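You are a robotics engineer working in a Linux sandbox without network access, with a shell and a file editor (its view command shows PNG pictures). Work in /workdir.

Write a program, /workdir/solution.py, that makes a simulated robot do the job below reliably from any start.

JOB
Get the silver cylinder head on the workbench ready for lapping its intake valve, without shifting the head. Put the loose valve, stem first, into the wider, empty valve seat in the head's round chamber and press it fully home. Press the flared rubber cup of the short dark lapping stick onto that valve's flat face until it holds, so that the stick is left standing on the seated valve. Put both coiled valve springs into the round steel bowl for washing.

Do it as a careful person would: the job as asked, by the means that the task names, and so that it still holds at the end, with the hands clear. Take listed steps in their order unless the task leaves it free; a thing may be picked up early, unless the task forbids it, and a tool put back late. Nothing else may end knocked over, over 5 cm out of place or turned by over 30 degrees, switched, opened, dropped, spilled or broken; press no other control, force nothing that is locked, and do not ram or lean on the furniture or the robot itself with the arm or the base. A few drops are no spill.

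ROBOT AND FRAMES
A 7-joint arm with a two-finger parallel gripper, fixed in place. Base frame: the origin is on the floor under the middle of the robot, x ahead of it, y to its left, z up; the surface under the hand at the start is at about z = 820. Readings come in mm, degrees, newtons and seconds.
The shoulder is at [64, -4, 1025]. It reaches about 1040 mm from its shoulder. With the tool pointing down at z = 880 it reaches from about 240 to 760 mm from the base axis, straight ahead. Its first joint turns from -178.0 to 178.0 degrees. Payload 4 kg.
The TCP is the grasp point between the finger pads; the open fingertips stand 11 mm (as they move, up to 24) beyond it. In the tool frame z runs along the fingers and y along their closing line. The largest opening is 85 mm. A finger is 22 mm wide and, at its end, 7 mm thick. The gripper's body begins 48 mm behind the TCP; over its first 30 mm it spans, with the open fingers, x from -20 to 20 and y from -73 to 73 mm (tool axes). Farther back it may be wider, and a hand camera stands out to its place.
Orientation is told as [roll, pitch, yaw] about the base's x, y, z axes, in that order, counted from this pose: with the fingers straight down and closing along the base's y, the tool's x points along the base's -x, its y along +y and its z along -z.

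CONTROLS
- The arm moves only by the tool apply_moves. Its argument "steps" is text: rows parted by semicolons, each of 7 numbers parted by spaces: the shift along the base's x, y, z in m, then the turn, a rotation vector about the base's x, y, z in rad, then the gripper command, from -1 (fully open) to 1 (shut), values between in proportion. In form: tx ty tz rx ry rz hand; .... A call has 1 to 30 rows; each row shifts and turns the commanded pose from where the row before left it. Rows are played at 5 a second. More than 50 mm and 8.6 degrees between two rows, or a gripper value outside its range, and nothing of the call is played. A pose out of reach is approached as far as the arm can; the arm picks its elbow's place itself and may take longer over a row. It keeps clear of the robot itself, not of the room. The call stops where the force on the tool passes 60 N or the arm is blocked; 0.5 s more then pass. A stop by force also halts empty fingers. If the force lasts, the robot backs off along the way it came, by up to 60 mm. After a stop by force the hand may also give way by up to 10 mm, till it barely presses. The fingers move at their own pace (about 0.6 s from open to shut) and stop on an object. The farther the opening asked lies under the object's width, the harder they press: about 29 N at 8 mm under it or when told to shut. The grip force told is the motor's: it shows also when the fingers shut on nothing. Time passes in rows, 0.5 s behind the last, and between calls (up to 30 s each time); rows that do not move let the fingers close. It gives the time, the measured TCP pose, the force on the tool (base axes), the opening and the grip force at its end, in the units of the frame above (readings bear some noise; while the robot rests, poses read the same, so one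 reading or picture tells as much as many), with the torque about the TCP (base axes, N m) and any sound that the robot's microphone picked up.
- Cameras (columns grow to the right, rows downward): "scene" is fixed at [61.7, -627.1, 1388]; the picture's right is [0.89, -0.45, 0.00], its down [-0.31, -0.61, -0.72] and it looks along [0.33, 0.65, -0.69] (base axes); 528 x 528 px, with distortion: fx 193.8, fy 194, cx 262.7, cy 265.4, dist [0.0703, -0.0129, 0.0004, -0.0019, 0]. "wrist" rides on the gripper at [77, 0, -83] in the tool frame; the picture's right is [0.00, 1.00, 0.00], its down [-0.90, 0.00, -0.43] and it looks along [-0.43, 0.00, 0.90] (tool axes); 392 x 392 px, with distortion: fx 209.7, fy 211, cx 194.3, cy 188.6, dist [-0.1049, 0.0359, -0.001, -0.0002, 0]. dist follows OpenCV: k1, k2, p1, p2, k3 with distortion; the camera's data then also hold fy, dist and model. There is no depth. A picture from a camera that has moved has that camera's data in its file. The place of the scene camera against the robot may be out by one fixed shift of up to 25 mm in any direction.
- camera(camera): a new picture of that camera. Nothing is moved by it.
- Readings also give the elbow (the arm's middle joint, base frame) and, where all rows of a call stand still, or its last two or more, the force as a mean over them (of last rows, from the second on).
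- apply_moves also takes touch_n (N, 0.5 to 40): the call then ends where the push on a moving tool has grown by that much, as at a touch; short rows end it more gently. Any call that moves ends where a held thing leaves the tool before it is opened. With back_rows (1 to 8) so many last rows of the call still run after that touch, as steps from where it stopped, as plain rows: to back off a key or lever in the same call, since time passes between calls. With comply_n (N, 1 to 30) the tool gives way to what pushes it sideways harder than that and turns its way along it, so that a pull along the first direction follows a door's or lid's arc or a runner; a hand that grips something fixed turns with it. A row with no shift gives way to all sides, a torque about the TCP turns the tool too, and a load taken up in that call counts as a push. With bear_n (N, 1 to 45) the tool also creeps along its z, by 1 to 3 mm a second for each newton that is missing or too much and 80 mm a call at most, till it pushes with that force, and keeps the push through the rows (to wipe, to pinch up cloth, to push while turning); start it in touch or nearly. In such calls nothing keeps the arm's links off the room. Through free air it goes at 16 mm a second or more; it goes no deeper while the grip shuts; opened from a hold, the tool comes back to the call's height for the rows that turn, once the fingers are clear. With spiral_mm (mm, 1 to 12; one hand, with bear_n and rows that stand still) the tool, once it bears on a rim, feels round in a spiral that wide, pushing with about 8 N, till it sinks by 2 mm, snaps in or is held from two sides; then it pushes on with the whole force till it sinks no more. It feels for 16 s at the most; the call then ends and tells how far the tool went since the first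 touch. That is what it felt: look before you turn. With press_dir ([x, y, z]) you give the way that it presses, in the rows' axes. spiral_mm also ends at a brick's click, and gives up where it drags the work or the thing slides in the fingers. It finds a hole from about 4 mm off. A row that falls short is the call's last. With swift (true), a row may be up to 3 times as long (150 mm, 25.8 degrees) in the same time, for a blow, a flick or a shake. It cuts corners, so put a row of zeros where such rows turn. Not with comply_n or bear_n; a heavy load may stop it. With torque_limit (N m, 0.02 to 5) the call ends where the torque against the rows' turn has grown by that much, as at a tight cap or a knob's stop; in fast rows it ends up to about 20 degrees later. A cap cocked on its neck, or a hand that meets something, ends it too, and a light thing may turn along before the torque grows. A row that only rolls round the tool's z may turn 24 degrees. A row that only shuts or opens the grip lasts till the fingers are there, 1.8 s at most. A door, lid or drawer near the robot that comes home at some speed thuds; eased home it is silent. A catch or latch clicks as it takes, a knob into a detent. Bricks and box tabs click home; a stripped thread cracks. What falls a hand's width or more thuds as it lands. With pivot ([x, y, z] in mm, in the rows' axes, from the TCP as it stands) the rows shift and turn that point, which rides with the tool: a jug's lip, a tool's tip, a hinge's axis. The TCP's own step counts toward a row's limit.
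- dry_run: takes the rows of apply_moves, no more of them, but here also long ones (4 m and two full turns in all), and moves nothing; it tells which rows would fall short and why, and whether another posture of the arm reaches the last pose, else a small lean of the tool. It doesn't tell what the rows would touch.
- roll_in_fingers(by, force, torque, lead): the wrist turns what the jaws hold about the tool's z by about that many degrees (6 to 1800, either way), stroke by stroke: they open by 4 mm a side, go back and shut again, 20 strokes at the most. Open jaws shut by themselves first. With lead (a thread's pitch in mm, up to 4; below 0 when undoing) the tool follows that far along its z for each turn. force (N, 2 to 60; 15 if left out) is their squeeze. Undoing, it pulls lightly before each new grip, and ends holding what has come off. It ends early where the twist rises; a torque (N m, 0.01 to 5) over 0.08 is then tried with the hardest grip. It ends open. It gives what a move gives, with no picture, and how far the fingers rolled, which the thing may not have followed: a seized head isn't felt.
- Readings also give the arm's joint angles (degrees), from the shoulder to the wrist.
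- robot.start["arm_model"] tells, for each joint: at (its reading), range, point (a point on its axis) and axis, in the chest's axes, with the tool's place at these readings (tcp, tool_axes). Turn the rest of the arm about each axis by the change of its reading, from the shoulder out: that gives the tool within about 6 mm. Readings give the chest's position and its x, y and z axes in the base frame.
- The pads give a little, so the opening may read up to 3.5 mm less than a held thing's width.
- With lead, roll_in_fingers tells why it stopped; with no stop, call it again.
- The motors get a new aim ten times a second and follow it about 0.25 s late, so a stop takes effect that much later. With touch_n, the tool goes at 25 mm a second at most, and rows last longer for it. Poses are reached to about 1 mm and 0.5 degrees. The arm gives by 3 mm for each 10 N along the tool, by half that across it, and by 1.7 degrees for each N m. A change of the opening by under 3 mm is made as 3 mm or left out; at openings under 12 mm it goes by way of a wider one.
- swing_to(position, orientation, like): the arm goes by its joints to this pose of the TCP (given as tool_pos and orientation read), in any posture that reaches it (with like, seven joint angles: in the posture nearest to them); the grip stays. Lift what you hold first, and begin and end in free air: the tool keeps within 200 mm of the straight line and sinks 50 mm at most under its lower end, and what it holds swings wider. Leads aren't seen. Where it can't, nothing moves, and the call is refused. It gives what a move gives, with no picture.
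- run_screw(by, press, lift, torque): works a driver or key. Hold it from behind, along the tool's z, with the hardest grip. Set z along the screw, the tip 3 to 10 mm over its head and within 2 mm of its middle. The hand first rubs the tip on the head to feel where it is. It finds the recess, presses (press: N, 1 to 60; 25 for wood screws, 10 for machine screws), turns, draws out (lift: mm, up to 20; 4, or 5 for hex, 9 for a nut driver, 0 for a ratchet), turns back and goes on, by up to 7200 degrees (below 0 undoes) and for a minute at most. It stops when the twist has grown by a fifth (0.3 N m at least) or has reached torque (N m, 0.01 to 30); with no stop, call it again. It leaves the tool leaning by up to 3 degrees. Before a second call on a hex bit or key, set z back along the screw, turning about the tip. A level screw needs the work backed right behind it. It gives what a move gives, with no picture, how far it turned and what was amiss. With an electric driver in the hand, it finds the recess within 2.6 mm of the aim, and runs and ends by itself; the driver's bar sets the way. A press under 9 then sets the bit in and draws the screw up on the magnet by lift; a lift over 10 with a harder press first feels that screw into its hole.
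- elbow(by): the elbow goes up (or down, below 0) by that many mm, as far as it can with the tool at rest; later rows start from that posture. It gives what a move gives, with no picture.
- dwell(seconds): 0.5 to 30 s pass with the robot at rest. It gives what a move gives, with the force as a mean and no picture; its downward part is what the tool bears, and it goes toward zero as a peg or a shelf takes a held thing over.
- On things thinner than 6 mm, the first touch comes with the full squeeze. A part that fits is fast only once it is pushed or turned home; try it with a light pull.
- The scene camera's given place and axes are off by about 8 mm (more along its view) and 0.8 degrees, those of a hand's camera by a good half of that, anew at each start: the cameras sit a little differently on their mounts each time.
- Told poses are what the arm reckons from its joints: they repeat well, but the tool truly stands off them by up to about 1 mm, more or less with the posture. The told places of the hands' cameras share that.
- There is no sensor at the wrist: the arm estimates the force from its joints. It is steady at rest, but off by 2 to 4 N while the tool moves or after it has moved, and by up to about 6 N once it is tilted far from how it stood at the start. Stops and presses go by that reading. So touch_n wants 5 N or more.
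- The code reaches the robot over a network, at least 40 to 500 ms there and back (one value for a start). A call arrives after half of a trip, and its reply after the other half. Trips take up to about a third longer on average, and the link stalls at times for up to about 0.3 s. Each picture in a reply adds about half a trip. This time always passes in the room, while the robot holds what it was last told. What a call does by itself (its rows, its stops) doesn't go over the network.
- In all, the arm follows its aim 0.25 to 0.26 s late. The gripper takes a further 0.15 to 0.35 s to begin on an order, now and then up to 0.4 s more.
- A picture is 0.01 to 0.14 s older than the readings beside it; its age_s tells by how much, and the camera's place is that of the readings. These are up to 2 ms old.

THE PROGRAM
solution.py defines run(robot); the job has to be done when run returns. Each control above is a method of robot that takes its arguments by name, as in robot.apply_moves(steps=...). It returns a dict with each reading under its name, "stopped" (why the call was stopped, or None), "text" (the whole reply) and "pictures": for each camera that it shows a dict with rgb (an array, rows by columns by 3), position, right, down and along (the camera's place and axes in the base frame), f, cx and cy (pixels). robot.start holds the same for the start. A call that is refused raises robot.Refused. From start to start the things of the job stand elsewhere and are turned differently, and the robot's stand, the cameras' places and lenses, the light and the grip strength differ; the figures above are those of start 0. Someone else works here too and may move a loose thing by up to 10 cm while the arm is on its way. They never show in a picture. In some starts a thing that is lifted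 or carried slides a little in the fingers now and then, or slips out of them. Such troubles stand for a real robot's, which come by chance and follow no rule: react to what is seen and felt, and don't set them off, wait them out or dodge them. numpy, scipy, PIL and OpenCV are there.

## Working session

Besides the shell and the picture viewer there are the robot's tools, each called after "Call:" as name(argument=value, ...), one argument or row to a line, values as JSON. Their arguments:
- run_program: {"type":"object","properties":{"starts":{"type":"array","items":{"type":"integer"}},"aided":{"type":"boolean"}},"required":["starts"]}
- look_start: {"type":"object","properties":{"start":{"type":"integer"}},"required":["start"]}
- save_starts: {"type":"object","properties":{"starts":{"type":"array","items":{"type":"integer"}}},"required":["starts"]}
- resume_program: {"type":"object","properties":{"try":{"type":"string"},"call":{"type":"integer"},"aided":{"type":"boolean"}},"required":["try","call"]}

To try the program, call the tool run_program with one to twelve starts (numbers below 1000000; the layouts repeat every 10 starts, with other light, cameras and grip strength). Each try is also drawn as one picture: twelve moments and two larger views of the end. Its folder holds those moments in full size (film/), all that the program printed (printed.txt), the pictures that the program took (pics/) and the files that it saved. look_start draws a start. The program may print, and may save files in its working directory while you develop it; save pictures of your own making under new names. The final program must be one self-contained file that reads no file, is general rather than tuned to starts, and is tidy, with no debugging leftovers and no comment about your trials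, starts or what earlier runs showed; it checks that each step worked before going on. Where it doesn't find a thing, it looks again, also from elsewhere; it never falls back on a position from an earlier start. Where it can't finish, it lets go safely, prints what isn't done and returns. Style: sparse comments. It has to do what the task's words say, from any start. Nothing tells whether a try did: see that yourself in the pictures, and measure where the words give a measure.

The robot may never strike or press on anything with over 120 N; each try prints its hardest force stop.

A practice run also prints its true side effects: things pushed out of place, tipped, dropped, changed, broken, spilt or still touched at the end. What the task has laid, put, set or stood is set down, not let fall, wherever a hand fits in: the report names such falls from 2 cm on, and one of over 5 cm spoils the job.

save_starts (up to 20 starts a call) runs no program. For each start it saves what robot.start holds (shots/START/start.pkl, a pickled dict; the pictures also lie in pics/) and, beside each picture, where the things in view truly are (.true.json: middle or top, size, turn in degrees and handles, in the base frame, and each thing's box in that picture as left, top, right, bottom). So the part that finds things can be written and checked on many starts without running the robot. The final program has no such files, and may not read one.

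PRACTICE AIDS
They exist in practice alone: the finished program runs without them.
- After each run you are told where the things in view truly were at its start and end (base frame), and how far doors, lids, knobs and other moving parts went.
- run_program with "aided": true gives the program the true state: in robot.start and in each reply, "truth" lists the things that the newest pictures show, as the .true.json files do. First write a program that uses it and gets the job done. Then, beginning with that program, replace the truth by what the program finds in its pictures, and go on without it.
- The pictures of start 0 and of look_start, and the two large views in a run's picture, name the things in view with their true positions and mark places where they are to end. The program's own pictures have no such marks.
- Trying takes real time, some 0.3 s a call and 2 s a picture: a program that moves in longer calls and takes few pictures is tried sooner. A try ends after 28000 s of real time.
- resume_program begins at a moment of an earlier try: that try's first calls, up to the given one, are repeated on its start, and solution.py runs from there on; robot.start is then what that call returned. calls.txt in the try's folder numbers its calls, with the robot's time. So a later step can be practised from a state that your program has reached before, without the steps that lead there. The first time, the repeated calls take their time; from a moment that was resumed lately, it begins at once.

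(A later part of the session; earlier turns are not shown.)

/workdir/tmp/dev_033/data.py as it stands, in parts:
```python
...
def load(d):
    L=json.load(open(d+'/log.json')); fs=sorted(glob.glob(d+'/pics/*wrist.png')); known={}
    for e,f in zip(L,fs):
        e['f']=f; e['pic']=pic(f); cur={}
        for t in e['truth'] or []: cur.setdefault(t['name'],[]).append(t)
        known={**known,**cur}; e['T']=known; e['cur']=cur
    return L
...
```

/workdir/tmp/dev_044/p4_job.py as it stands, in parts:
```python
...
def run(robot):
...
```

Call:
run_program(
  starts=[52340,52341,52342,52343,52344,52345,52346,52347,52348,52349,52354,52358],
)

```text
start 52340: the program ran to its end; ended at 542 s after 309 calls; force stops 0; side effects: none; picture: runs/044_start52340/film.png
truly, at the start (base frame, mm): intake valve middle [571.0, -403.0, 827.0], turned 105.0 degrees; valve spring middle [390.0, -620.0, 840.0], turned 90.0 degrees; steel wash bowl middle [309.0, -171.0, 850.0], turned -26.0 degrees; valve spring middle [378.0, -585.0, 840.0], turned 130.0 degrees; exhaust valve middle [523.0, -218.0, 867.0], turned -180.0 degrees; spring retainer middle [390.0, -500.0, 826.0], turned 90.0 degrees; cylinder head middle [534.0, -235.0, 865.0], turned 180.0 degrees; oil can middle [280.0, 50.0, 913.0], turned -110.0 degrees; steel valve tray middle [400.0, -560.0, 842.0], turned 96.0 degrees; spring retainer middle [420.0, -530.0, 826.0], turned 90.0 degrees
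truly, at the end (base frame, mm): intake valve middle [523.0, -243.0, 867.0], turned 3.0 degrees; valve spring middle [327.0, -183.0, 842.0], turned 120.0 degrees; steel wash bowl middle [309.0, -171.0, 850.0], turned -26.0 degrees; valve spring middle [300.0, -166.0, 842.0], turned -173.0 degrees; oil can middle [280.0, 50.0, 913.0], turned -110.0 degrees; lapping stick middle [523.0, -244.0, 935.0], turned 94.0 degrees; exhaust valve middle [523.0, -218.0, 867.0], turned 180.0 degrees; cylinder head middle [534.0, -235.0, 865.0], turned -180.0 degrees; wire brush middle [492.0, 9.0, 828.0], turned 70.0 degrees; spring retainer middle [390.0, -500.0, 826.0], turned 90.0 degrees; valve paste tube middle [620.0, -81.0, 829.0], turned 115.0 degrees
seat_valve: the valve slipped out of the fingers
All done.

start 52341: the program ran to its end; ended at 544 s after 270 calls; force stops 0; side effects: none; picture: runs/044_start52341/film.png
truly, at the start (base frame, mm): intake valve middle [688.0, 190.0, 827.0], turned 150.0 degrees; valve spring middle [714.0, -92.0, 840.0], turned 135.0 degrees; steel wash bowl middle [393.0, 21.0, 850.0], turned 74.0 degrees; valve spring middle [681.0, -76.0, 840.0], turned 175.0 degrees; spring retainer middle [629.0, -7.0, 826.0], turned 135.0 degrees; steel valve tray middle [679.0, -42.0, 842.0], turned 141.0 degrees; spring retainer middle [672.0, -7.0, 826.0], turned 135.0 degrees; cylinder head middle [544.0, 282.0, 865.0], turned -135.0 degrees; torch middle [735.0, -283.0, 842.0], turned 150.0 degrees
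truly, at the end (base frame, mm): intake valve guide top [542.0, 268.0, 834.0], turned -135.0 degrees; valve spring middle [372.0, 21.0, 842.0], turned 109.0 degrees; steel wash bowl middle [393.0, 21.0, 850.0], turned 74.0 degrees; valve spring middle [414.0, 22.0, 842.0], turned -174.0 degrees; spring retainer middle [629.0, -7.0, 826.0], turned 135.0 degrees; lapping stick middle [542.0, 268.0, 935.0], turned 141.0 degrees; steel valve tray middle [679.0, -42.0, 842.0], turned 141.0 degrees; spring retainer middle [672.0, -7.0, 826.0], turned 135.0 degrees; oil can middle [162.0, 304.0, 913.0], turned -65.0 degrees; cylinder head middle [544.0, 282.0, 865.0], turned -135.0 degrees
truly, parts that move: left workbench drawer slides from 0 (shut) to 320 (open) mm: 0 at the start, 0 to 0 on the way, 0 at the end
All done.

start 52342: the program ran to its end; ended at 436 s after 252 calls; force stops 0; side effects: none; picture: runs/044_start52342/film.png
truly, at the start (base frame, mm): intake valve middle [688.0, 190.0, 827.0], turned 150.0 degrees; intake valve guide top [542.0, 268.0, 834.0], turned -135.0 degrees; valve spring middle [714.0, -92.0, 840.0], turned 135.0 degrees; steel wash bowl middle [395.0, 109.0, 850.0], turned -70.0 degrees; valve spring middle [681.0, -76.0, 840.0], turned 175.0 degrees; spring retainer middle [629.0, -7.0, 826.0], turned 135.0 degrees; steel valve tray middle [679.0, -42.0, 842.0], turned 141.0 degrees; torch middle [735.0, -283.0, 842.0], turned 150.0 degrees; spring retainer middle [672.0, -7.0, 826.0], turned 135.0 degrees
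truly, at the end (base frame, mm): intake valve middle [542.0, 268.0, 868.0], turned 76.0 degrees; valve spring middle [376.0, 98.0, 842.0], turned 161.0 degrees; steel wash bowl middle [395.0, 109.0, 850.0], turned -69.0 degrees; valve spring middle [405.0, 109.0, 842.0], turned -160.0 degrees; lapping stick middle [542.0, 268.0, 935.0], turned 141.0 degrees; exhaust valve middle [524.0, 287.0, 867.0], turned -135.0 degrees; oil can middle [163.0, 304.0, 913.0], turned -65.0 degrees; cylinder head middle [544.0, 282.0, 865.0], turned -135.0 degrees; spring retainer middle [629.0, -7.0, 826.0], turned 135.0 degrees; spring retainer middle [672.0, -7.0, 826.0], turned 135.0 degrees; steel valve tray middle [679.0, -42.0, 842.0], turned 141.0 degrees; wire brush middle [341.0, 424.0, 828.0], turned 115.0 degrees
truly, parts that move: left workbench drawer slides from 0 (shut) to 320 (open) mm: 0 at the start, 0 to 0 on the way, 0 at the end
All done.

start 52343: the program ran to its end; ended at 495 s after 261 calls; force stops 0; side effects: none; picture: runs/044_start52343/film.png
truly, at the start (base frame, mm): intake valve middle [724.0, 225.0, 827.0], turned 150.0 degrees; valve spring middle [750.0, -57.0, 840.0], turned 135.0 degrees; steel wash bowl middle [441.0, 149.0, 850.0], turned -130.0 degrees; valve spring middle [716.0, -40.0, 840.0], turned 175.0 degrees; oil can middle [198.0, 340.0, 913.0], turned -65.0 degrees; exhaust valve middle [559.0, 322.0, 867.0], turned -135.0 degrees; cylinder head middle [579.0, 317.0, 865.0], turned -135.0 degrees; wire brush middle [377.0, 460.0, 828.0], turned 115.0 degrees
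truly, at the end (base frame, mm): intake valve middle [577.0, 304.0, 867.0], turned 82.0 degrees; valve spring middle [451.0, 150.0, 842.0], turned 161.0 degrees; steel wash bowl middle [441.0, 149.0, 850.0], turned -130.0 degrees; valve spring middle [421.0, 139.0, 842.0], turned -180.0 degrees; lapping stick middle [577.0, 304.0, 935.0], turned 141.0 degrees; exhaust valve middle [559.0, 322.0, 867.0], turned -135.0 degrees; cylinder head middle [579.0, 317.0, 865.0], turned -135.0 degrees; oil can middle [198.0, 340.0, 913.0], turned -65.0 degrees; spring retainer middle [665.0, 28.0, 826.0], turned 135.0 degrees; spring retainer middle [707.0, 28.0, 826.0], turned 135.0 degrees; steel valve tray middle [714.0, -7.0, 842.0], turned 141.0 degrees; wire brush middle [377.0, 460.0, 828.0], turned 115.0 degrees
All done.

start 52344: the program ran to its end; ended at 520 s after 253 calls; force stops 0; side effects: none; picture: runs/044_start52344/film.png
truly, at the start (base frame, mm): intake valve middle [571.0, -353.0, 827.0], turned 105.0 degrees; valve spring middle [390.0, -570.0, 840.0], turned 90.0 degrees; steel wash bowl middle [318.0, -165.0, 850.0], turned 111.0 degrees; valve spring middle [378.0, -535.0, 840.0], turned 130.0 degrees; spring retainer middle [390.0, -450.0, 826.0], turned 90.0 degrees; exhaust valve middle [523.0, -167.0, 867.0], turned -180.0 degrees; cylinder head middle [534.0, -185.0, 865.0], turned -180.0 degrees; steel valve tray middle [400.0, -510.0, 842.0], turned 96.0 degrees; spring retainer middle [420.0, -480.0, 826.0], turned 90.0 degrees
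truly, at the end (base frame, mm): intake valve middle [523.0, -193.0, 867.0], turned 27.0 degrees; valve spring middle [338.0, -176.0, 842.0], turned 126.0 degrees; steel wash bowl middle [318.0, -165.0, 850.0], turned 111.0 degrees; valve spring middle [309.0, -160.0, 842.0], turned -174.0 degrees; lapping stick middle [523.0, -194.0, 935.0], turned 96.0 degrees; oil can middle [280.0, 100.0, 913.0], turned -110.0 degrees; exhaust valve middle [523.0, -167.0, 867.0], turned 180.0 degrees; cylinder head middle [534.0, -185.0, 865.0], turned -180.0 degrees; spring retainer middle [390.0, -450.0, 826.0], turned 90.0 degrees; wire brush middle [492.0, 59.0, 828.0], turned 70.0 degrees; spring retainer middle [420.0, -480.0, 826.0], turned 90.0 degrees; steel valve tray middle [400.0, -510.0, 842.0], turned 96.0 degrees; valve paste tube middle [620.0, -30.0, 829.0], turned 115.0 degrees
All done.

start 52345: the program ran to its end; ended at 428 s after 261 calls; force stops 0; side effects: none; picture: runs/044_start52345/film.png
truly, at the start (base frame, mm): intake valve middle [571.0, -353.0, 827.0], turned 105.0 degrees; valve spring middle [390.0, -570.0, 840.0], turned 90.0 degrees; steel wash bowl middle [279.0, -233.0, 850.0], turned -128.0 degrees; valve spring middle [378.0, -535.0, 840.0], turned 130.0 degrees; exhaust valve middle [523.0, -167.0, 867.0], turned -180.0 degrees; spring retainer middle [390.0, -450.0, 826.0], turned 90.0 degrees; cylinder head middle [534.0, -185.0, 865.0], turned -180.0 degrees; spring retainer middle [420.0, -480.0, 826.0], turned 90.0 degrees; steel valve tray middle [400.0, -510.0, 842.0], turned 96.0 degrees; lapping stick middle [700.0, -330.0, 853.0], turned 90.0 degrees
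truly, at the end (base frame, mm): valve spring middle [267.0, -214.0, 842.0], turned 112.0 degrees; steel wash bowl middle [279.0, -233.0, 850.0], turned -128.0 degrees; valve spring middle [285.0, -242.0, 842.0], turned 172.0 degrees; lapping stick middle [523.0, -193.0, 935.0], turned 66.0 degrees; exhaust valve middle [523.0, -167.0, 867.0], turned -180.0 degrees; oil can middle [280.0, 100.0, 913.0], turned -110.0 degrees; spring retainer middle [390.0, -450.0, 826.0], turned 90.0 degrees; cylinder head middle [534.0, -185.0, 865.0], turned -180.0 degrees; spring retainer middle [420.0, -480.0, 826.0], turned 90.0 degrees; steel valve tray middle [400.0, -510.0, 842.0], turned 96.0 degrees
truly, parts that move: left workbench drawer slides from 0 (shut) to 320 (open) mm: 0 at the start, 0 to 0 on the way, 0 at the end
All done.

start 52346: the program ran to its end; ended at 556 s after 269 calls; force stops 0; side effects: none; picture: runs/044_start52346/film.png
truly, at the start (base frame, mm): intake valve middle [571.0, -353.0, 827.0], turned 105.0 degrees; valve spring middle [390.0, -570.0, 840.0], turned 90.0 degrees; steel wash bowl middle [332.0, -169.0, 850.0], turned -172.0 degrees; valve spring middle [378.0, -535.0, 840.0], turned 130.0 degrees; spring retainer middle [390.0, -450.0, 826.0], turned 90.0 degrees; steel valve tray middle [400.0, -510.0, 842.0], turned 96.0 degrees; spring retainer middle [420.0, -480.0, 826.0], turned 90.0 degrees; exhaust valve middle [523.0, -167.0, 867.0], turned -180.0 degrees; cylinder head middle [534.0, -185.0, 865.0], turned -180.0 degrees
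truly, at the end (base frame, mm): intake valve middle [523.0, -193.0, 867.0], turned 32.0 degrees; valve spring middle [350.0, -179.0, 842.0], turned 128.0 degrees; steel wash bowl middle [332.0, -169.0, 850.0], turned -172.0 degrees; valve spring middle [314.0, -159.0, 842.0], turned -173.0 degrees; lapping stick middle [523.0, -193.0, 935.0], turned 95.0 degrees; exhaust valve middle [523.0, -167.0, 867.0], turned -180.0 degrees; oil can middle [280.0, 100.0, 913.0], turned -110.0 degrees; cylinder head middle [534.0, -185.0, 865.0], turned -180.0 degrees; spring retainer middle [390.0, -450.0, 826.0], turned 90.0 degrees; wire brush middle [492.0, 59.0, 828.0], turned 70.0 degrees; spring retainer middle [420.0, -480.0, 826.0], turned 90.0 degrees; steel valve tray middle [400.0, -510.0, 842.0], turned 96.0 degrees; valve paste tube middle [620.0, -30.0, 829.0], turned 115.0 degrees
truly, parts that move: left workbench drawer slides from 0 (shut) to 320 (open) mm: 0 at the start, 0 to 0 on the way, 0 at the end
All done.

start 52347: the program ran to its end; ended at 491 s after 256 calls; force stops 0; side effects: none; picture: runs/044_start52347/film.png
truly, at the start (base frame, mm): intake valve middle [571.0, -403.0, 827.0], turned 105.0 degrees; valve spring middle [390.0, -620.0, 840.0], turned 90.0 degrees; steel wash bowl middle [284.0, -297.0, 850.0], turned 35.0 degrees; valve spring middle [378.0, -585.0, 840.0], turned 130.0 degrees; oil can middle [280.0, 50.0, 913.0], turned -110.0 degrees; wire brush middle [492.0, 9.0, 828.0], turned 70.0 degrees; funnel middle [300.0, 260.0, 882.0], turned 90.0 degrees; exhaust valve middle [523.0, -217.0, 867.0], turned -180.0 degrees; cylinder head middle [534.0, -235.0, 865.0], turned -180.0 degrees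; valve paste tube middle [620.0, -80.0, 829.0], turned 115.0 degrees; tube cap middle [628.0, -109.0, 830.0], turned 115.0 degrees
truly, at the end (base frame, mm): intake valve middle [523.0, -243.0, 868.0], turned 24.0 degrees; valve spring middle [277.0, -293.0, 842.0], turned 103.0 degrees; steel wash bowl middle [284.0, -297.0, 850.0], turned 35.0 degrees; valve spring middle [294.0, -316.0, 842.0], turned 168.0 degrees; lapping stick middle [523.0, -243.0, 935.0], turned 95.0 degrees; exhaust valve middle [523.0, -217.0, 867.0], turned -180.0 degrees; spring retainer middle [390.0, -500.0, 826.0], turned 90.0 degrees; oil can middle [280.0, 50.0, 913.0], turned -110.0 degrees; cylinder head middle [534.0, -235.0, 865.0], turned -180.0 degrees; spring retainer middle [420.0, -530.0, 826.0], turned 90.0 degrees; steel valve tray middle [400.0, -560.0, 842.0], turned 96.0 degrees
All done.

start 52348: the program ran to its end; ended at 425 s after 250 calls; force stops 0; side effects: none; picture: runs/044_start52348/film.png
truly, at the start (base frame, mm): intake valve middle [571.0, -353.0, 827.0], turned 105.0 degrees; valve spring middle [390.0, -570.0, 840.0], turned 90.0 degrees; steel wash bowl middle [335.0, -229.0, 850.0], turned -90.0 degrees; valve spring middle [378.0, -535.0, 840.0], turned 130.0 degrees; exhaust valve middle [523.0, -168.0, 867.0], turned -180.0 degrees; cylinder head middle [534.0, -185.0, 865.0], turned 180.0 degrees; oil can middle [280.0, 100.0, 913.0], turned -110.0 degrees
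truly, at the end (base frame, mm): intake valve middle [523.0, -193.0, 868.0], turned 30.0 degrees; valve spring middle [318.0, -218.0, 842.0], turned 118.0 degrees; steel wash bowl middle [335.0, -229.0, 850.0], turned -90.0 degrees; valve spring middle [340.0, -237.0, 842.0], turned 178.0 degrees; lapping stick middle [523.0, -194.0, 935.0], turned 96.0 degrees; exhaust valve middle [523.0, -168.0, 867.0], turned 180.0 degrees; cylinder head middle [534.0, -185.0, 865.0], turned -180.0 degrees; spring retainer middle [390.0, -450.0, 826.0], turned 90.0 degrees; oil can middle [280.0, 100.0, 913.0], turned -110.0 degrees; spring retainer middle [420.0, -480.0, 826.0], turned 90.0 degrees; steel valve tray middle [400.0, -510.0, 842.0], turned 96.0 degrees; wire brush middle [492.0, 59.0, 828.0], turned 70.0 degrees
truly, parts that move: left workbench drawer slides from 0 (shut) to 320 (open) mm: 0 at the start, 0 to 0 on the way, 0 at the end
All done.

start 52349: the program ran to its end; ended at 426 s after 255 calls; force stops 0; side effects: none; picture: runs/044_start52349/film.png
truly, at the start (base frame, mm): intake valve middle [688.0, 190.0, 827.0], turned 150.0 degrees; valve spring middle [714.0, -92.0, 840.0], turned 135.0 degrees; steel wash bowl middle [298.0, 114.0, 850.0], turned -72.0 degrees; valve spring middle [681.0, -76.0, 840.0], turned 175.0 degrees; spring retainer middle [629.0, -7.0, 826.0], turned 135.0 degrees; steel valve tray middle [679.0, -42.0, 842.0], turned 141.0 degrees; spring retainer middle [672.0, -7.0, 826.0], turned 135.0 degrees; torch middle [735.0, -283.0, 842.0], turned 150.0 degrees
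truly, at the end (base frame, mm): intake valve middle [542.0, 268.0, 867.0], turned 81.0 degrees; valve spring middle [278.0, 115.0, 842.0], turned 142.0 degrees; steel wash bowl middle [298.0, 114.0, 850.0], turned -72.0 degrees; valve spring middle [315.0, 125.0, 842.0], turned -151.0 degrees; oil can middle [163.0, 304.0, 913.0], turned -65.0 degrees; lapping stick middle [542.0, 268.0, 935.0], turned 142.0 degrees; cylinder head middle [544.0, 282.0, 865.0], turned -135.0 degrees; spring retainer middle [629.0, -7.0, 826.0], turned 135.0 degrees; wire brush middle [341.0, 424.0, 828.0], turned 115.0 degrees
All done.

start 52354: the program ran to its end; ended at 518 s after 257 calls; force stops 0; side effects: none; picture: runs/044_start52354/film.png
truly, at the start (base frame, mm): intake valve middle [571.0, -353.0, 827.0], turned 105.0 degrees; valve spring middle [390.0, -570.0, 840.0], turned 90.0 degrees; steel wash bowl middle [318.0, -165.0, 850.0], turned 111.0 degrees; valve spring middle [378.0, -535.0, 840.0], turned 130.0 degrees; exhaust valve middle [523.0, -168.0, 867.0], turned -180.0 degrees; cylinder head middle [534.0, -185.0, 865.0], turned 180.0 degrees; oil can middle [280.0, 100.0, 913.0], turned -110.0 degrees; wire brush middle [492.0, 59.0, 828.0], turned 70.0 degrees
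truly, at the end (base frame, mm): intake valve middle [523.0, -193.0, 868.0], turned 29.0 degrees; valve spring middle [310.0, -160.0, 842.0], turned 119.0 degrees; steel wash bowl middle [318.0, -165.0, 850.0], turned 111.0 degrees; valve spring middle [337.0, -175.0, 842.0], turned -174.0 degrees; lapping stick middle [523.0, -194.0, 935.0], turned 96.0 degrees; oil can middle [280.0, 100.0, 913.0], turned -110.0 degrees; exhaust valve middle [523.0, -168.0, 867.0], turned 180.0 degrees; cylinder head middle [534.0, -185.0, 865.0], turned -180.0 degrees; spring retainer middle [390.0, -450.0, 826.0], turned 90.0 degrees; wire brush middle [492.0, 59.0, 828.0], turned 70.0 degrees; spring retainer middle [420.0, -480.0, 826.0], turned 90.0 degrees; steel valve tray middle [400.0, -510.0, 842.0], turned 96.0 degrees; valve paste tube middle [620.0, -31.0, 829.0], turned 115.0 degrees
truly, parts that move: left workbench drawer slides from 0 (shut) to 320 (open) mm: 0 at the start, 0 to 0 on the way, 0 at the end
All done.

start 52358: the program ran to its end; ended at 491 s after 254 calls; force stops 0; side effects: none; picture: runs/044_start52358/film.png
truly, at the start (base frame, mm): intake valve middle [571.0, -353.0, 827.0], turned 105.0 degrees; valve spring middle [390.0, -570.0, 840.0], turned 90.0 degrees; steel wash bowl middle [335.0, -229.0, 850.0], turned -90.0 degrees; valve spring middle [378.0, -535.0, 840.0], turned 130.0 degrees; exhaust valve middle [523.0, -167.0, 867.0], turned -180.0 degrees; cylinder head middle [534.0, -185.0, 865.0], turned -180.0 degrees; tube cap middle [628.0, -59.0, 830.0], turned 115.0 degrees; valve paste tube middle [620.0, -30.0, 829.0], turned 115.0 degrees; wire brush middle [492.0, 59.0, 828.0], turned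 70.0 degrees; oil can middle [280.0, 100.0, 913.0], turned -110.0 degrees; lapping stick middle [700.0, -330.0, 853.0], turned 90.0 degrees; spring retainer middle [390.0, -450.0, 826.0], turned 90.0 degrees; spring retainer middle [420.0, -480.0, 826.0], turned 90.0 degrees
truly, at the end (base frame, mm): intake valve middle [523.0, -193.0, 867.0], turned 26.0 degrees; valve spring middle [317.0, -218.0, 842.0], turned 111.0 degrees; steel wash bowl middle [335.0, -229.0, 850.0], turned -90.0 degrees; valve spring middle [341.0, -237.0, 842.0], turned 179.0 degrees; lapping stick middle [523.0, -193.0, 935.0], turned 96.0 degrees; exhaust valve middle [523.0, -167.0, 867.0], turned -180.0 degrees; cylinder head middle [534.0, -185.0, 865.0], turned -180.0 degrees; spring retainer middle [390.0, -450.0, 826.0], turned 90.0 degrees; oil can middle [280.0, 100.0, 913.0], turned -110.0 degrees; spring retainer middle [420.0, -480.0, 826.0], turned 90.0 degrees; steel valve tray middle [400.0, -510.0, 842.0], turned 96.0 degrees; wire brush middle [492.0, 59.0, 828.0], turned 70.0 degrees; tube cap middle [628.0, -59.0, 830.0], turned 115.0 degrees
truly, parts that move: left workbench drawer slides from 0 (shut) to 320 (open) mm: 0 at the start, 0 to 0 on the way, 0 at the end
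All done.
```

View /workdir/runs/044_start52341/film.png

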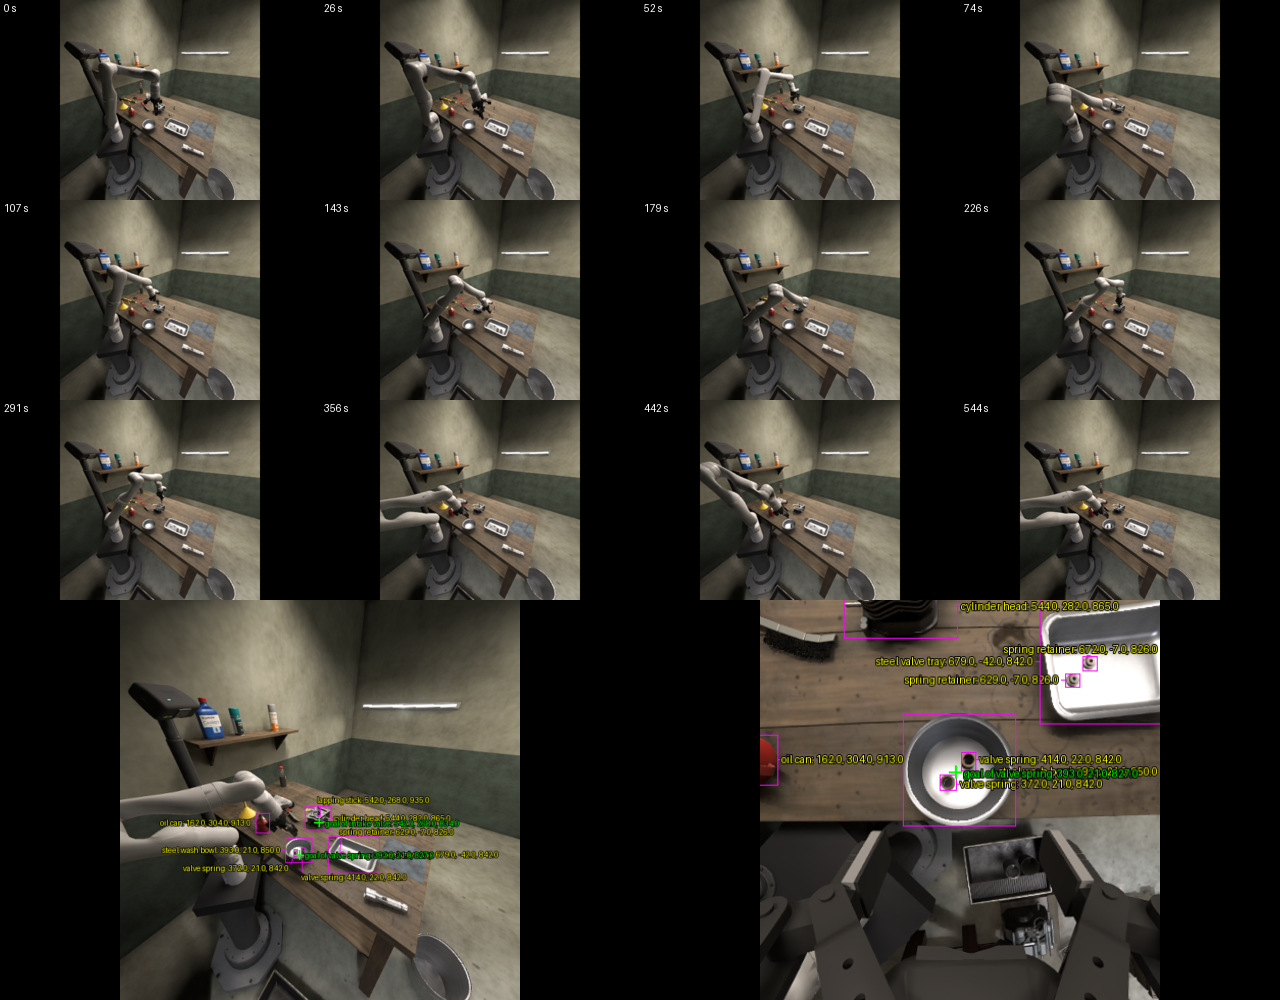

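```bash
cd /workdir; ls runs/044_start52341/pics | tail -14 | tr '\n' ' '; echo; ls runs/044_start52345/pics | grep png | tr '\n' ' '; cat dev/sheet.py; grep -il "force stop\|thud" runs/044_*/printed.txt runs/044_*/calls.txt; head -5 runs/044_start52340/calls.txt
```

```text
273_wrist.json 273_wrist.png 277_wrist.json 277_wrist.png 281_wrist.json 281_wrist.png 287_wrist.json 287_wrist.png 299_wrist.json 299_wrist.png 307_wrist.json 307_wrist.png 311_wrist.json 311_wrist.png 
000_scene.png 000_wrist.png 007_wrist.png 012_wrist.png 016_wrist.png 021_wrist.png 026_wrist.png 031_wrist.png 036_wrist.png 041_wrist.png 046_wrist.png 051_wrist.png 056_wrist.png 061_wrist.png 069_wrist.png 074_wrist.png 079_wrist.png 096_wrist.png 098_wrist.png 100_wrist.png 148_wrist.png 164_wrist.png 168_wrist.png 173_wrist.png 187_wrist.png 189_wrist.png 192_wrist.png 205_wrist.png 209_wrist.png 214_wrist.png 218_wrist.png 223_wrist.png 227_wrist.png 232_wrist.png 246_wrist.png 254_wrist.png 259_wrist.png 263_wrist.png 270_wrist.png 274_wrist.png 287_wrist.png 295_wrist.png 300_wrist.png import sys,cv2,numpy as np
out,cols,size=sys.argv[1],int(sys.argv[2]),int(sys.argv[3])
ims=[]
for f in sys.argv[4:]:
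    i=cv2.imread(f); i=cv2.resize(i,(size,size),interpolation=cv2.INTER_CUBIC)
    cv2.putText(i,f.split('/')[-1][:-4],(3,14),0,0.5,(0,255,255),1); ims.append(i)
while len(ims)%cols: ims.append(np.zeros_like(ims[0]))
cv2.imwrite(out,np.vstack([np.hstack(ims[i:i+cols]) for i in range(0,len(ims),cols)]))
1 6.6 s swing_to
2 6.8 s dry_run
3 12.1 s apply_moves
4 13.3 s apply_moves
5 13.5 s camera
```

```bash
cd /workdir; python3 - <<'EOF'
import glob,json,cv2,numpy as np
ims=[]
for run,seat in(('044_start52341',(542,268,905)),('044_start52345',(523,-193,905))):
    row=[]
    for f in sorted(glob.glob('runs/%s/pics/*wrist.json'%run)):
        j=json.load(open(f)); n=int(f.split('/')[-1][:3])
        d=np.array(seat)-j['position']; z=d@j['along']
        u=j['cx']+j['f']*(d@j['right'])/z; v=j['cy']+j['f']*(d@j['down'])/z
        if n>140 and z>0 and 120<u<270 and 90<v<230 and z<300:
            i=cv2.imread(f[:-4]+'png'); c=i[int(v)-70:int(v)+50,int(u)-60:int(u)+60]
            c=cv2.resize(c,(240,240),interpolation=cv2.INTER_CUBIC); cv2.putText(c,run[-5:]+' '+str(n),(3,14),0,0.5,(0,255,255),1); row.append(c)
    row=(row[:1]+row[-3:]); row+= [np.zeros((240,240,3),np.uint8)]*(4-len(row)); ims.append(np.hstack(row))
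cv2.imwrite('tmp/chk.png',np.vstack(ims))
EOF
```

```text
(no output)
```

View /workdir/tmp/chk.png

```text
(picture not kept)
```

```bash
cd /workdir; cat dev/p2_vision.py
```

```text
# ---------------------------------------------------------------- vision

class View:
    """A picture of the hand camera at the tool pose p, R."""

    def __init__(self, pic, p, R, gap, camera):
        self.p, self.R, self.camera = p, R, camera
        self.f = np.array([pic["f"], pic.get("fy", pic["f"])])
        self.c = np.array([pic["cx"], pic["cy"]])
        self.dist = np.array(pic.get("dist", np.zeros(5)), float)
        self.rgb = cv2.GaussianBlur(np.asarray(pic["rgb"], np.float32), (0, 0), 0.6)
        self.gray = self.rgb.mean(2)
        self.tone, self.open = np.log(self.gray + 10), np.ones_like(self.gray)
        for part in finger_parts(gap) + [corners((-20, 20), (-38, 38), (-95, -57))]:
            self.hide(p + part @ R.T)

    def with_gray(self, gray):
        view = copy.copy(self)
        view.gray, view.tone = gray, np.log(gray + 10)
        return view

    def blue(self):
        """A copy in which rust and oil do not shine."""
        return self.with_gray(self.rgb[..., 2])

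    def steel(self):
        """A copy in which bare steel is light and wood is dark."""
        rgb = cv2.GaussianBlur(self.rgb, (0, 0), 0.7) + 10
        return self.with_gray(100 * (rgb[..., 2] / rgb[..., 0]) ** 2 * (rgb.mean(2) / 100) ** 0.3)

    def since(self, earlier, z):
        """A copy whose gray, from 0 to 1, tells what has changed since an earlier picture from the same pose."""
        plane = self.middle(z) + corners((-120, 120), (-120, 120), (0,))
        warp = cv2.getPerspectiveTransform(*(view.project(plane).astype(np.float32) for view in (earlier, self)))
        before = cv2.warpPerspective(earlier.tone, warp, self.tone.shape[::-1], borderMode=cv2.BORDER_REPLICATE)
        change = np.abs(self.tone - before - np.median(self.tone - before)) - 0.6 * np.hypot(*np.gradient(before))
        return self.with_gray(np.clip(change / 0.3, 0, 1))

    def only_changed(self):
        view = copy.copy(self)
        view.open = self.open * ndimage.maximum_filter(ndimage.uniform_filter(self.gray, 3) > 0.45, 11)
        return view

    def hide(self, points):
        hull = cv2.convexHull(np.round(self.project(points)).astype(np.int32))
        self.open = cv2.polylines(cv2.fillConvexPoly(self.open.copy(), hull, 0), [hull], True, 0, 3)

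    def pose(self):
        place, axes = self.camera.mount()
        return self.p + self.R @ place, self.R @ axes

    def project(self, P):
        eye, axes = self.pose()
        q = (P - eye) @ axes
        n = q[..., :2] / np.maximum(q[..., 2:], 5.0)
        k1, k2, p1, p2, k3 = self.dist
        x, y = np.clip(n[..., 0], -1.3, 1.3), np.clip(n[..., 1], -1.3, 1.3)
        r = np.minimum(x * x + y * y, 2.2)
        skew = np.stack([2 * p1 * x * y + p2 * (r + 2 * x * x), p1 * (r + 2 * y * y) + 2 * p2 * x * y], -1)
        return (n * (1 + r * (k1 + r * (k2 + r * k3)))[..., None] + skew) * self.f + self.c

    def middle(self, z):
        """Where the middle of the picture's open part lies at height z."""
        eye, axes = self.pose()
        ray = axes @ [0, -0.1, 1]
        return eye + ray * (z - eye[2]) / min(ray[2], -0.2)

    def scale(self, P):
        return self.f[0] / np.linalg.norm(P - self.pose()[0])

    def read(self, image, uv, outside="nearest"):
        return ndimage.map_coordinates(image, [uv[..., 1], uv[..., 0]], order=1, mode=outside)

    def shade(self, P):
        return self.read(self.gray, self.project(P))

    def shows(self, uv):
        return self.read(self.open, uv, "constant") > 0.99

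    def tint(self, uv):
        """The colour at these pixels, without its brightness."""
        colour = np.log(np.stack([self.read(self.rgb[..., k], uv) for k in range(3)], -1) + 10)
        return colour - colour.mean(-1, keepdims=True)

    def edges(self, uv, normal, sign, reach):
        """For each outline point: how far along its normal the nearest edge lies, and how clear it is."""
        t = np.arange(-reach - 1, reach + 1.01, 0.5)
        g = self.read(self.gray, uv[:, None] + t[:, None] * normal[:, None])
        slope, t, rows = g[:, 2:] - g[:, :-2], t[1:-1], np.arange(len(uv))
        slope = np.where(sign[:, None] == 0, np.abs(slope), slope * sign[:, None])
        i = 1 + np.argmax((slope * np.exp(-0.5 * (t / reach) ** 2))[:, 1:-1], 1)
        for _ in range(2):
            i = np.clip(i + np.argmax([slope[rows, i + k] for k in (-1, 0, 1)], 0) - 1, 1, len(t) - 2)
        a, b, c = (slope[rows, i + k] for k in (-1, 0, 1))
        offset = t[i] + 0.25 * np.clip((a - c) / np.minimum(a - 2 * b + c, -1e-6), -2, 2)
        return offset, np.clip(6 * b / (g[rows, i + 1] + 25) - 0.2, 0, 1) * (b >= np.maximum(a, c))


class Camera:
    """The hand camera's mount: as given at the start, plus a fitted shift and turn."""

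    def __init__(self, pic, p, R):
        axes = np.array([pic["right"], pic["down"], pic["along"]], float).T
        self.place, self.axes = R.T @ (pic["position"] - p), Rot.from_matrix(R.T @ axes).as_matrix()
        self.fix = np.zeros(6)

    def mount(self):
        return self.place + self.axes @ self.fix[:3], self.axes @ cv2.Rodrigues(np.radians(self.fix[3:]))[0]


def fit_edges(outline, x, sigma, views, reaches):
    """Adjusts x till outline(x, view) lies on the pictures' edges; also gives the share of it that does."""
    x = np.array(x, float)
    start, sigma = x.copy(), np.array(sigma, float)
    for reach in reaches:
        H, g = np.diag(sigma ** -2.0), (start - x) / sigma ** 2
        found = visible = 0.0
        for view in views:
            uv, normal, sign = outline(x, view)
            offset, clear = view.edges(uv, normal, np.nan_to_num(sign), reach)
            seen = view.shows(uv) & view.shows(uv + offset[:, None] * normal) & ~np.isnan(sign)
            if seen.any():
                moved = [outline(x + d, view)[0] - uv for d in 0.02 * np.eye(len(x))]
                J = (np.array(moved) * normal).sum(2).T / 0.02
                w = seen * clear / (1 + (offset / (0.3 * reach)) ** 2) ** 2
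                H += J.T @ (J * w[:, None])
                g += J.T @ (w * offset)
                found += (seen * clear * np.exp(-offset ** 2)).sum()
                visible += seen.sum()
        x += np.linalg.solve(H, g)
    return x, found / max(visible, 40)


def contrast(view, uv, normal, sign, scale):
    """How well light and dark match an outline, how plain it is around and how sharp; None if it is hidden."""
    uv, normal, sign = (a[np.abs(sign) == 1] for a in (uv, normal, sign))
    weight = 1 / (np.linalg.norm(uv[:, None] - uv, axis=2) < 1.5).sum(1)
    step = normal * max(1.3, 1.2 * scale)
    seen = view.shows(uv + step) & view.shows(uv - step)
    if weight @ seen <= 0.6 * weight.sum():
        return None
    uv, normal, sign, weight, step = (a[seen] for a in (uv, normal, sign, weight, step))
    good = np.tanh(sign * (view.read(view.tone, uv + step) - view.read(view.tone, uv - step)) / 0.25)
    parts = [np.average(good[sign == k], weights=weight[sign == k]) for k in np.unique(sign)]
    around = view.read(view.tone, uv + 3 * step)
    offset, clear = view.edges(uv, normal, sign, 2)
    plain = np.average(np.exp(-((around - np.median(around)) / 0.4) ** 2), weights=weight)
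    return 0.5 * (np.mean(parts) + min(parts)), plain, np.average(clear * np.exp(-offset ** 2), weights=weight)


def flat_outline(shape, pose, view):
    """Pixels, normals and edge signs of a level shape at pose = (x, y, z, yaw)."""
    axes = turn(Z, pose[3])[:, :2]
    P = pose[:3] + shape[:, :2] @ axes.T
    uv = view.project(P)
    along = unit(view.project(P + (shape[:, [3, 2]] * [-0.5, 0.5]) @ axes.T) - uv)
    return uv, along[:, ::-1] * [-1, 1], shape[:, 4]


def fit_flat(shape, pose, sigma, views, reaches=(4, 3, 2, 2)):
    return fit_edges(lambda x, view: flat_outline(shape, x, view), pose, sigma, views, reaches)


def find_flat(shape, z, view, yaws, cell, count, near=None):
    """The best few (score, pose) of a level shape at height z, by matching the directions of its edges."""
    mid, size = (view.middle(z), 480) if near is None else (near, 240)
    steps = (np.arange(size) - size // 2) * cell
    grid = np.stack(np.broadcast_arrays(mid[0] + steps[None], mid[1] + steps[:, None], z), -1)
    uv = view.project(grid)
    gy, gx = np.gradient(cv2.GaussianBlur(view.read(view.tone, uv), (0, 0), 0.9))
    spectrum = fft.fft2(((gx + 1j * gy) / (np.hypot(gx, gy) + 0.04) * view.shows(uv)).astype(np.complex64))
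    best, angle = np.zeros((size, size), np.float32), np.zeros((size, size))
    for yaw in yaws:
        spin = np.exp(1j * np.radians(yaw))
        p = np.round((shape[:, 0] + 1j * shape[:, 1]) * spin / cell)
        kernel = np.zeros((size, size), np.complex64)
        normals = (shape[:, 2] + 1j * shape[:, 3]) * spin * shape[:, 4]
        np.add.at(kernel, (p.imag.astype(int), p.real.astype(int)), normals)
        score = fft.ifft2(spectrum * np.conj(fft.fft2(kernel))).real / len(shape)
        angle[score > best] = yaw
        best = np.maximum(best, score)
    i, j = np.nonzero((best == cv2.dilate(best, np.ones((11, 11)))) & (best > 0.1))
    return [(float(best[i[k], j[k]]), np.r_[grid[i[k], j[k]], angle[i[k], j[k]]])
            for k in np.argsort(-best[i, j])[:count]]


def head_in(view, z, yaws, near=None):
    """The head's pose in one picture, and the share of its outline that matches."""
    fits = [fit_flat(HEAD, pose, (10, 10, 15, 5), [view]) for _, pose in find_flat(HEAD, z, view, yaws, 2.0, 2, near)]
    return max(fits, key=lambda fit: fit[1], default=(None, 0))


class Part:
    """A small part at rest on a floor; x holds the place of its middle and the bearing of its axis."""

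    def __init__(self, rest, x, floor):
        self.rest, self.x, self.floor = rest, np.array(x, float), floor
        self.kind, self.body, self.standing = rest.kind, rest.body, rest.pitch == -90
        self.score = 0.0

    def pose(self, x=None):
        x = self.x if x is None else x
        axis = heading(x[2], self.rest.pitch)
        return np.r_[x[:2] - axis[:2] * self.body.length / 2, self.floor + self.rest.rise], axis

    def at(self, s):
        top, axis = self.pose()
        return top + s * axis

    @property
    def middle(self):
        return self.at(self.body.length / 2)

    def points(self):
        return self.body.points(*self.pose())

    def rate(self, views):
        """Scores it in the views that show it, above 0 if it is beyond doubt; a single view counts for less."""
        marks = [contrast(v, *self.body.outline(*self.pose(), v), v.scale(self.middle)) for v in views]
        marks = [match * (0.2 + 0.3 * plain) + 0.5 * sharp for match, plain, sharp in filter(None, marks)]
        self.score = sum(marks) / (len(marks) + 0.3 * (len(marks) < min(2, len(views))) + 1e-9) - self.rest.doubt
        return self.score

    def newness(self, changes):
        """How much of its shape has changed, in views of what has changed; a single view counts for less."""
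        masks = [(self.body.silhouette(*self.pose(), view), view) for view in changes]
        shares = [np.average(view.gray, weights=mask) for mask, view in masks
                  if (mask * view.open).sum() > 0.5 * mask.sum()]
        return sum(shares) / max(len(shares), 1.6)

    def fit(self, views, reaches=(3, 2, 2)):
        self.x = fit_edges(lambda x, v: self.body.outline(*self.pose(x), v), self.x, (4, 4, 8), views, reaches)[0]
        return self.rate(views)


def rough_poses(rest, view, floor, near):
    body = rest.body
    if rest.pitch == -90:
        ends = [(ring(0, 0, body.r[0], body.face or 1, 1.5), rest.rise), (ring(0, 0, body.r[-1], 1, 1.5), 1)]
        return [pose for shape, z in ends for _, pose in find_flat(shape, floor + z, view, [0], 1.5, 12, near)]
    z = floor + rest.rise + np.sin(np.radians(rest.pitch)) * body.length / 2
    return [pose for _, pose in find_flat(body.footprint(), z, view, range(0, 360, 5), 1.5, 8, near)]


def perched(kind, views, head):
    """The part of a kind that has turned up on the head, in whatever pose, from views of what has changed."""
    body = HELD_BODIES[kind]
    costs = [(0.42 - view.gray) * view.open / view.scale(head[:3]) ** 2 / len(views) for view in views]

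    def misfit(x):
        axis = heading(x[3], x[4])
        top = x[:3] - axis * body.length / 2
        sunk = depth_in_head(to_local(head, body.points(top, axis))).max()
        return 25 * sunk + sum((cost * body.silhouette(top, axis, view)).sum() for cost, view in zip(costs, views))

    def change(P):
        return sum(view.shade(P) for view in views)

    spots, fits = to_base(head, corners(range(-66, 88, 3), range(-60, 62, 3), range(-6, 37, 3))), []
    spots, simplex = spots[np.argsort(-change(spots))[:2000]], np.diag([3, 3, 5, 8, 10], -1)[:, :5]
    for pitch in (0, -20, -45, -85):
        starts = []
        for yaw in range(0, 360, 10):
            line = np.outer(np.linspace(-0.48, 0.48, 9) * body.length, heading(yaw, pitch))
            starts.append(np.r_[spots[change(spots[:, None] + line).sum(1).argmax()], yaw, pitch])
        fits += [optimize.minimize(misfit, x, method="Nelder-Mead",
                                   options={"initial_simplex": x + simplex, "maxfev": 200})
                 for x in sorted(starts, key=misfit)[:2] if misfit(x) < 0]
    for x in cheapest((fit.fun, fit.x) for fit in fits if fit.fun < -100 and fit.x[2] > head[2] - 12 and fit.x[4] < 30):
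        pitch = x[4] if x[4] > -75 else -90
        rest = min((r for r in RESTS if r.kind == kind and r.grip), key=lambda r: abs(r.pitch - pitch))
        rise = x[2] - heading(0, pitch)[2] * body.length / 2 - head[2]
        return [Part(rest._replace(body=body, pitch=pitch, rise=rise - 1), x[[0, 1, 3]], head[2] + 1)]
    return []


# A way to hold a part: where along it, its width there, the tool's axes, whether that serves the job
# or only to move the part elsewhere, and how far off the middle of the pads the part is taken.
Hold = namedtuple("Hold", "s width R serves aside", defaults=[0])


def holds(part):
    """Yields (cost, hold) for the ways to hold a part as it rests."""
    grip, width, yaw = part.rest.grip, WIDTHS[part.kind], part.x[2]
    if grip is None:
        return
    if part.standing:
        for spin, lean in itertools.product(range(-150, 151, 15), (0, -12, -20, -27, -35)):
            R = tool_axes(easy_yaw(part.middle) + spin, lean)
            yield abs(lean + 12) / 5, Hold(grip, width, R, True)
            for aside in (-6, 0, 6) if part.kind == "spring" and lean > -15 else ():
                yield 20 + abs(aside), Hold(grip / 2, width, R, True, aside)
    elif part.kind == "spring":
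        for flip, lean in itertools.product((0, 90, 180, 270), (0, -12, 12, -25, 25)):
            span, asides = (part.body.length, (0, -7, 7)) if flip % 180 else (width, (0, -7, 7, -14, 14))
            for aside in (0,) if lean else asides:
                cost = flip % 180 / 9 + abs(lean) / 5 + 1.5 * abs(aside)
                yield cost, Hold(grip, span, tool_axes(yaw + flip, lean), True, aside)
    else:
        for lean in (-17, -22, -27, -33, -40):
            if 38 < 90 + part.rest.pitch + lean < 73:  # only at such angles can it be set upright into the head
                yield abs(lean + 27) / 2, Hold(grip, width, tool_axes(yaw + 180, lean), True)
        leans = (0, -12, 12, -25, 25, -40, 40)
        for s, flip, lean, roll in itertools.product((grip, 30, 43), (0, 180), leans, (0, -12, 12)):
            span = width if s == grip else 2 * HELD_BODIES[part.kind].radius(s)
            cost = 40 + 12 * (s != grip) - flip / 20 + abs(lean) / 3 + abs(roll)
            yield cost, Hold(s, span, turn(heading(yaw), roll) @ tool_axes(yaw + flip, lean), False)


class Held:
    """A part in the fingers; x holds its top end in the tool frame, its pivot about y and its skew."""

    def __init__(self, part, hold, p, R):
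        axis = R.T @ part.pose()[1]
        top = R.T @ (part.at(hold.s) - p) * [1, 0, 1] - hold.s * axis
        self.part, self.body, self.serves = part, HELD_BODIES[part.kind], hold.serves
        self.x = np.r_[top, bearing(axis[[2, 0]]), np.degrees(np.arcsin(np.clip(axis[1], -1, 1)))]
        self.grip_pivot, self.grip_tilt = self.x[3], turn(Z, -yaw_of(R)) @ R

    def pose(self, x=None):
        x = self.x if x is None else x
        return x[:3], heading(x[3], x[4])[[1, 2, 0]]

    @property
    def end(self):
        top, axis = self.pose()
        return top + self.body.length * axis

    def points(self):
        return self.body.points(*self.pose())

    def upright(self, yaw):
        """Tool axes that point the part straight down."""
        return turn(Z, yaw) @ turn(X, -self.x[4]) @ turn(Y, -self.x[3]) @ DOWN

    def measure(self, views):
        """Fits the pose to pictures with different backgrounds, of which the brightest is kept."""
        view = views[0].with_gray(np.max([v.gray for v in views], 0))

        def outline(x, view):
            top, axis = self.pose(x)
            uv, normal, sign = self.body.outline(view.p + view.R @ top, view.R @ axis, view)
            return uv - x[5] * normal, normal, sign  # glare makes dark things look thinner

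        trials = []
        for pivot in (0, -5, 5, -10, 10, -16, 16, -24, 24):
            start = np.r_[self.x + [0, 0, 0, pivot, 0], 0.3]
            x, share = fit_edges(outline, start, (2, 0.7, 2, 5, 3, 0.3), [view], (6, 4, 3, 2, 2))
            uv, normal, sign = outline(x, view)
            end = view.project(view.p + view.R @ (x[:3] + self.body.length * self.pose(x)[1]))
            near_end = np.linalg.norm(uv - end, axis=1) < 2 * self.body.r[-1] + 3
            match, plain, _ = contrast(view, uv, normal, np.where(near_end, sign, np.nan), 1.5) or (0, 0, 0)
            trials.append((share + 0.5 * match * plain - 0.002 * abs(x[3] - self.x[3]), x[:5]))
        score, x = max(trials, key=lambda t: t[0])
        if score > 0.5:
            self.x = x
        return score > 0.5
```

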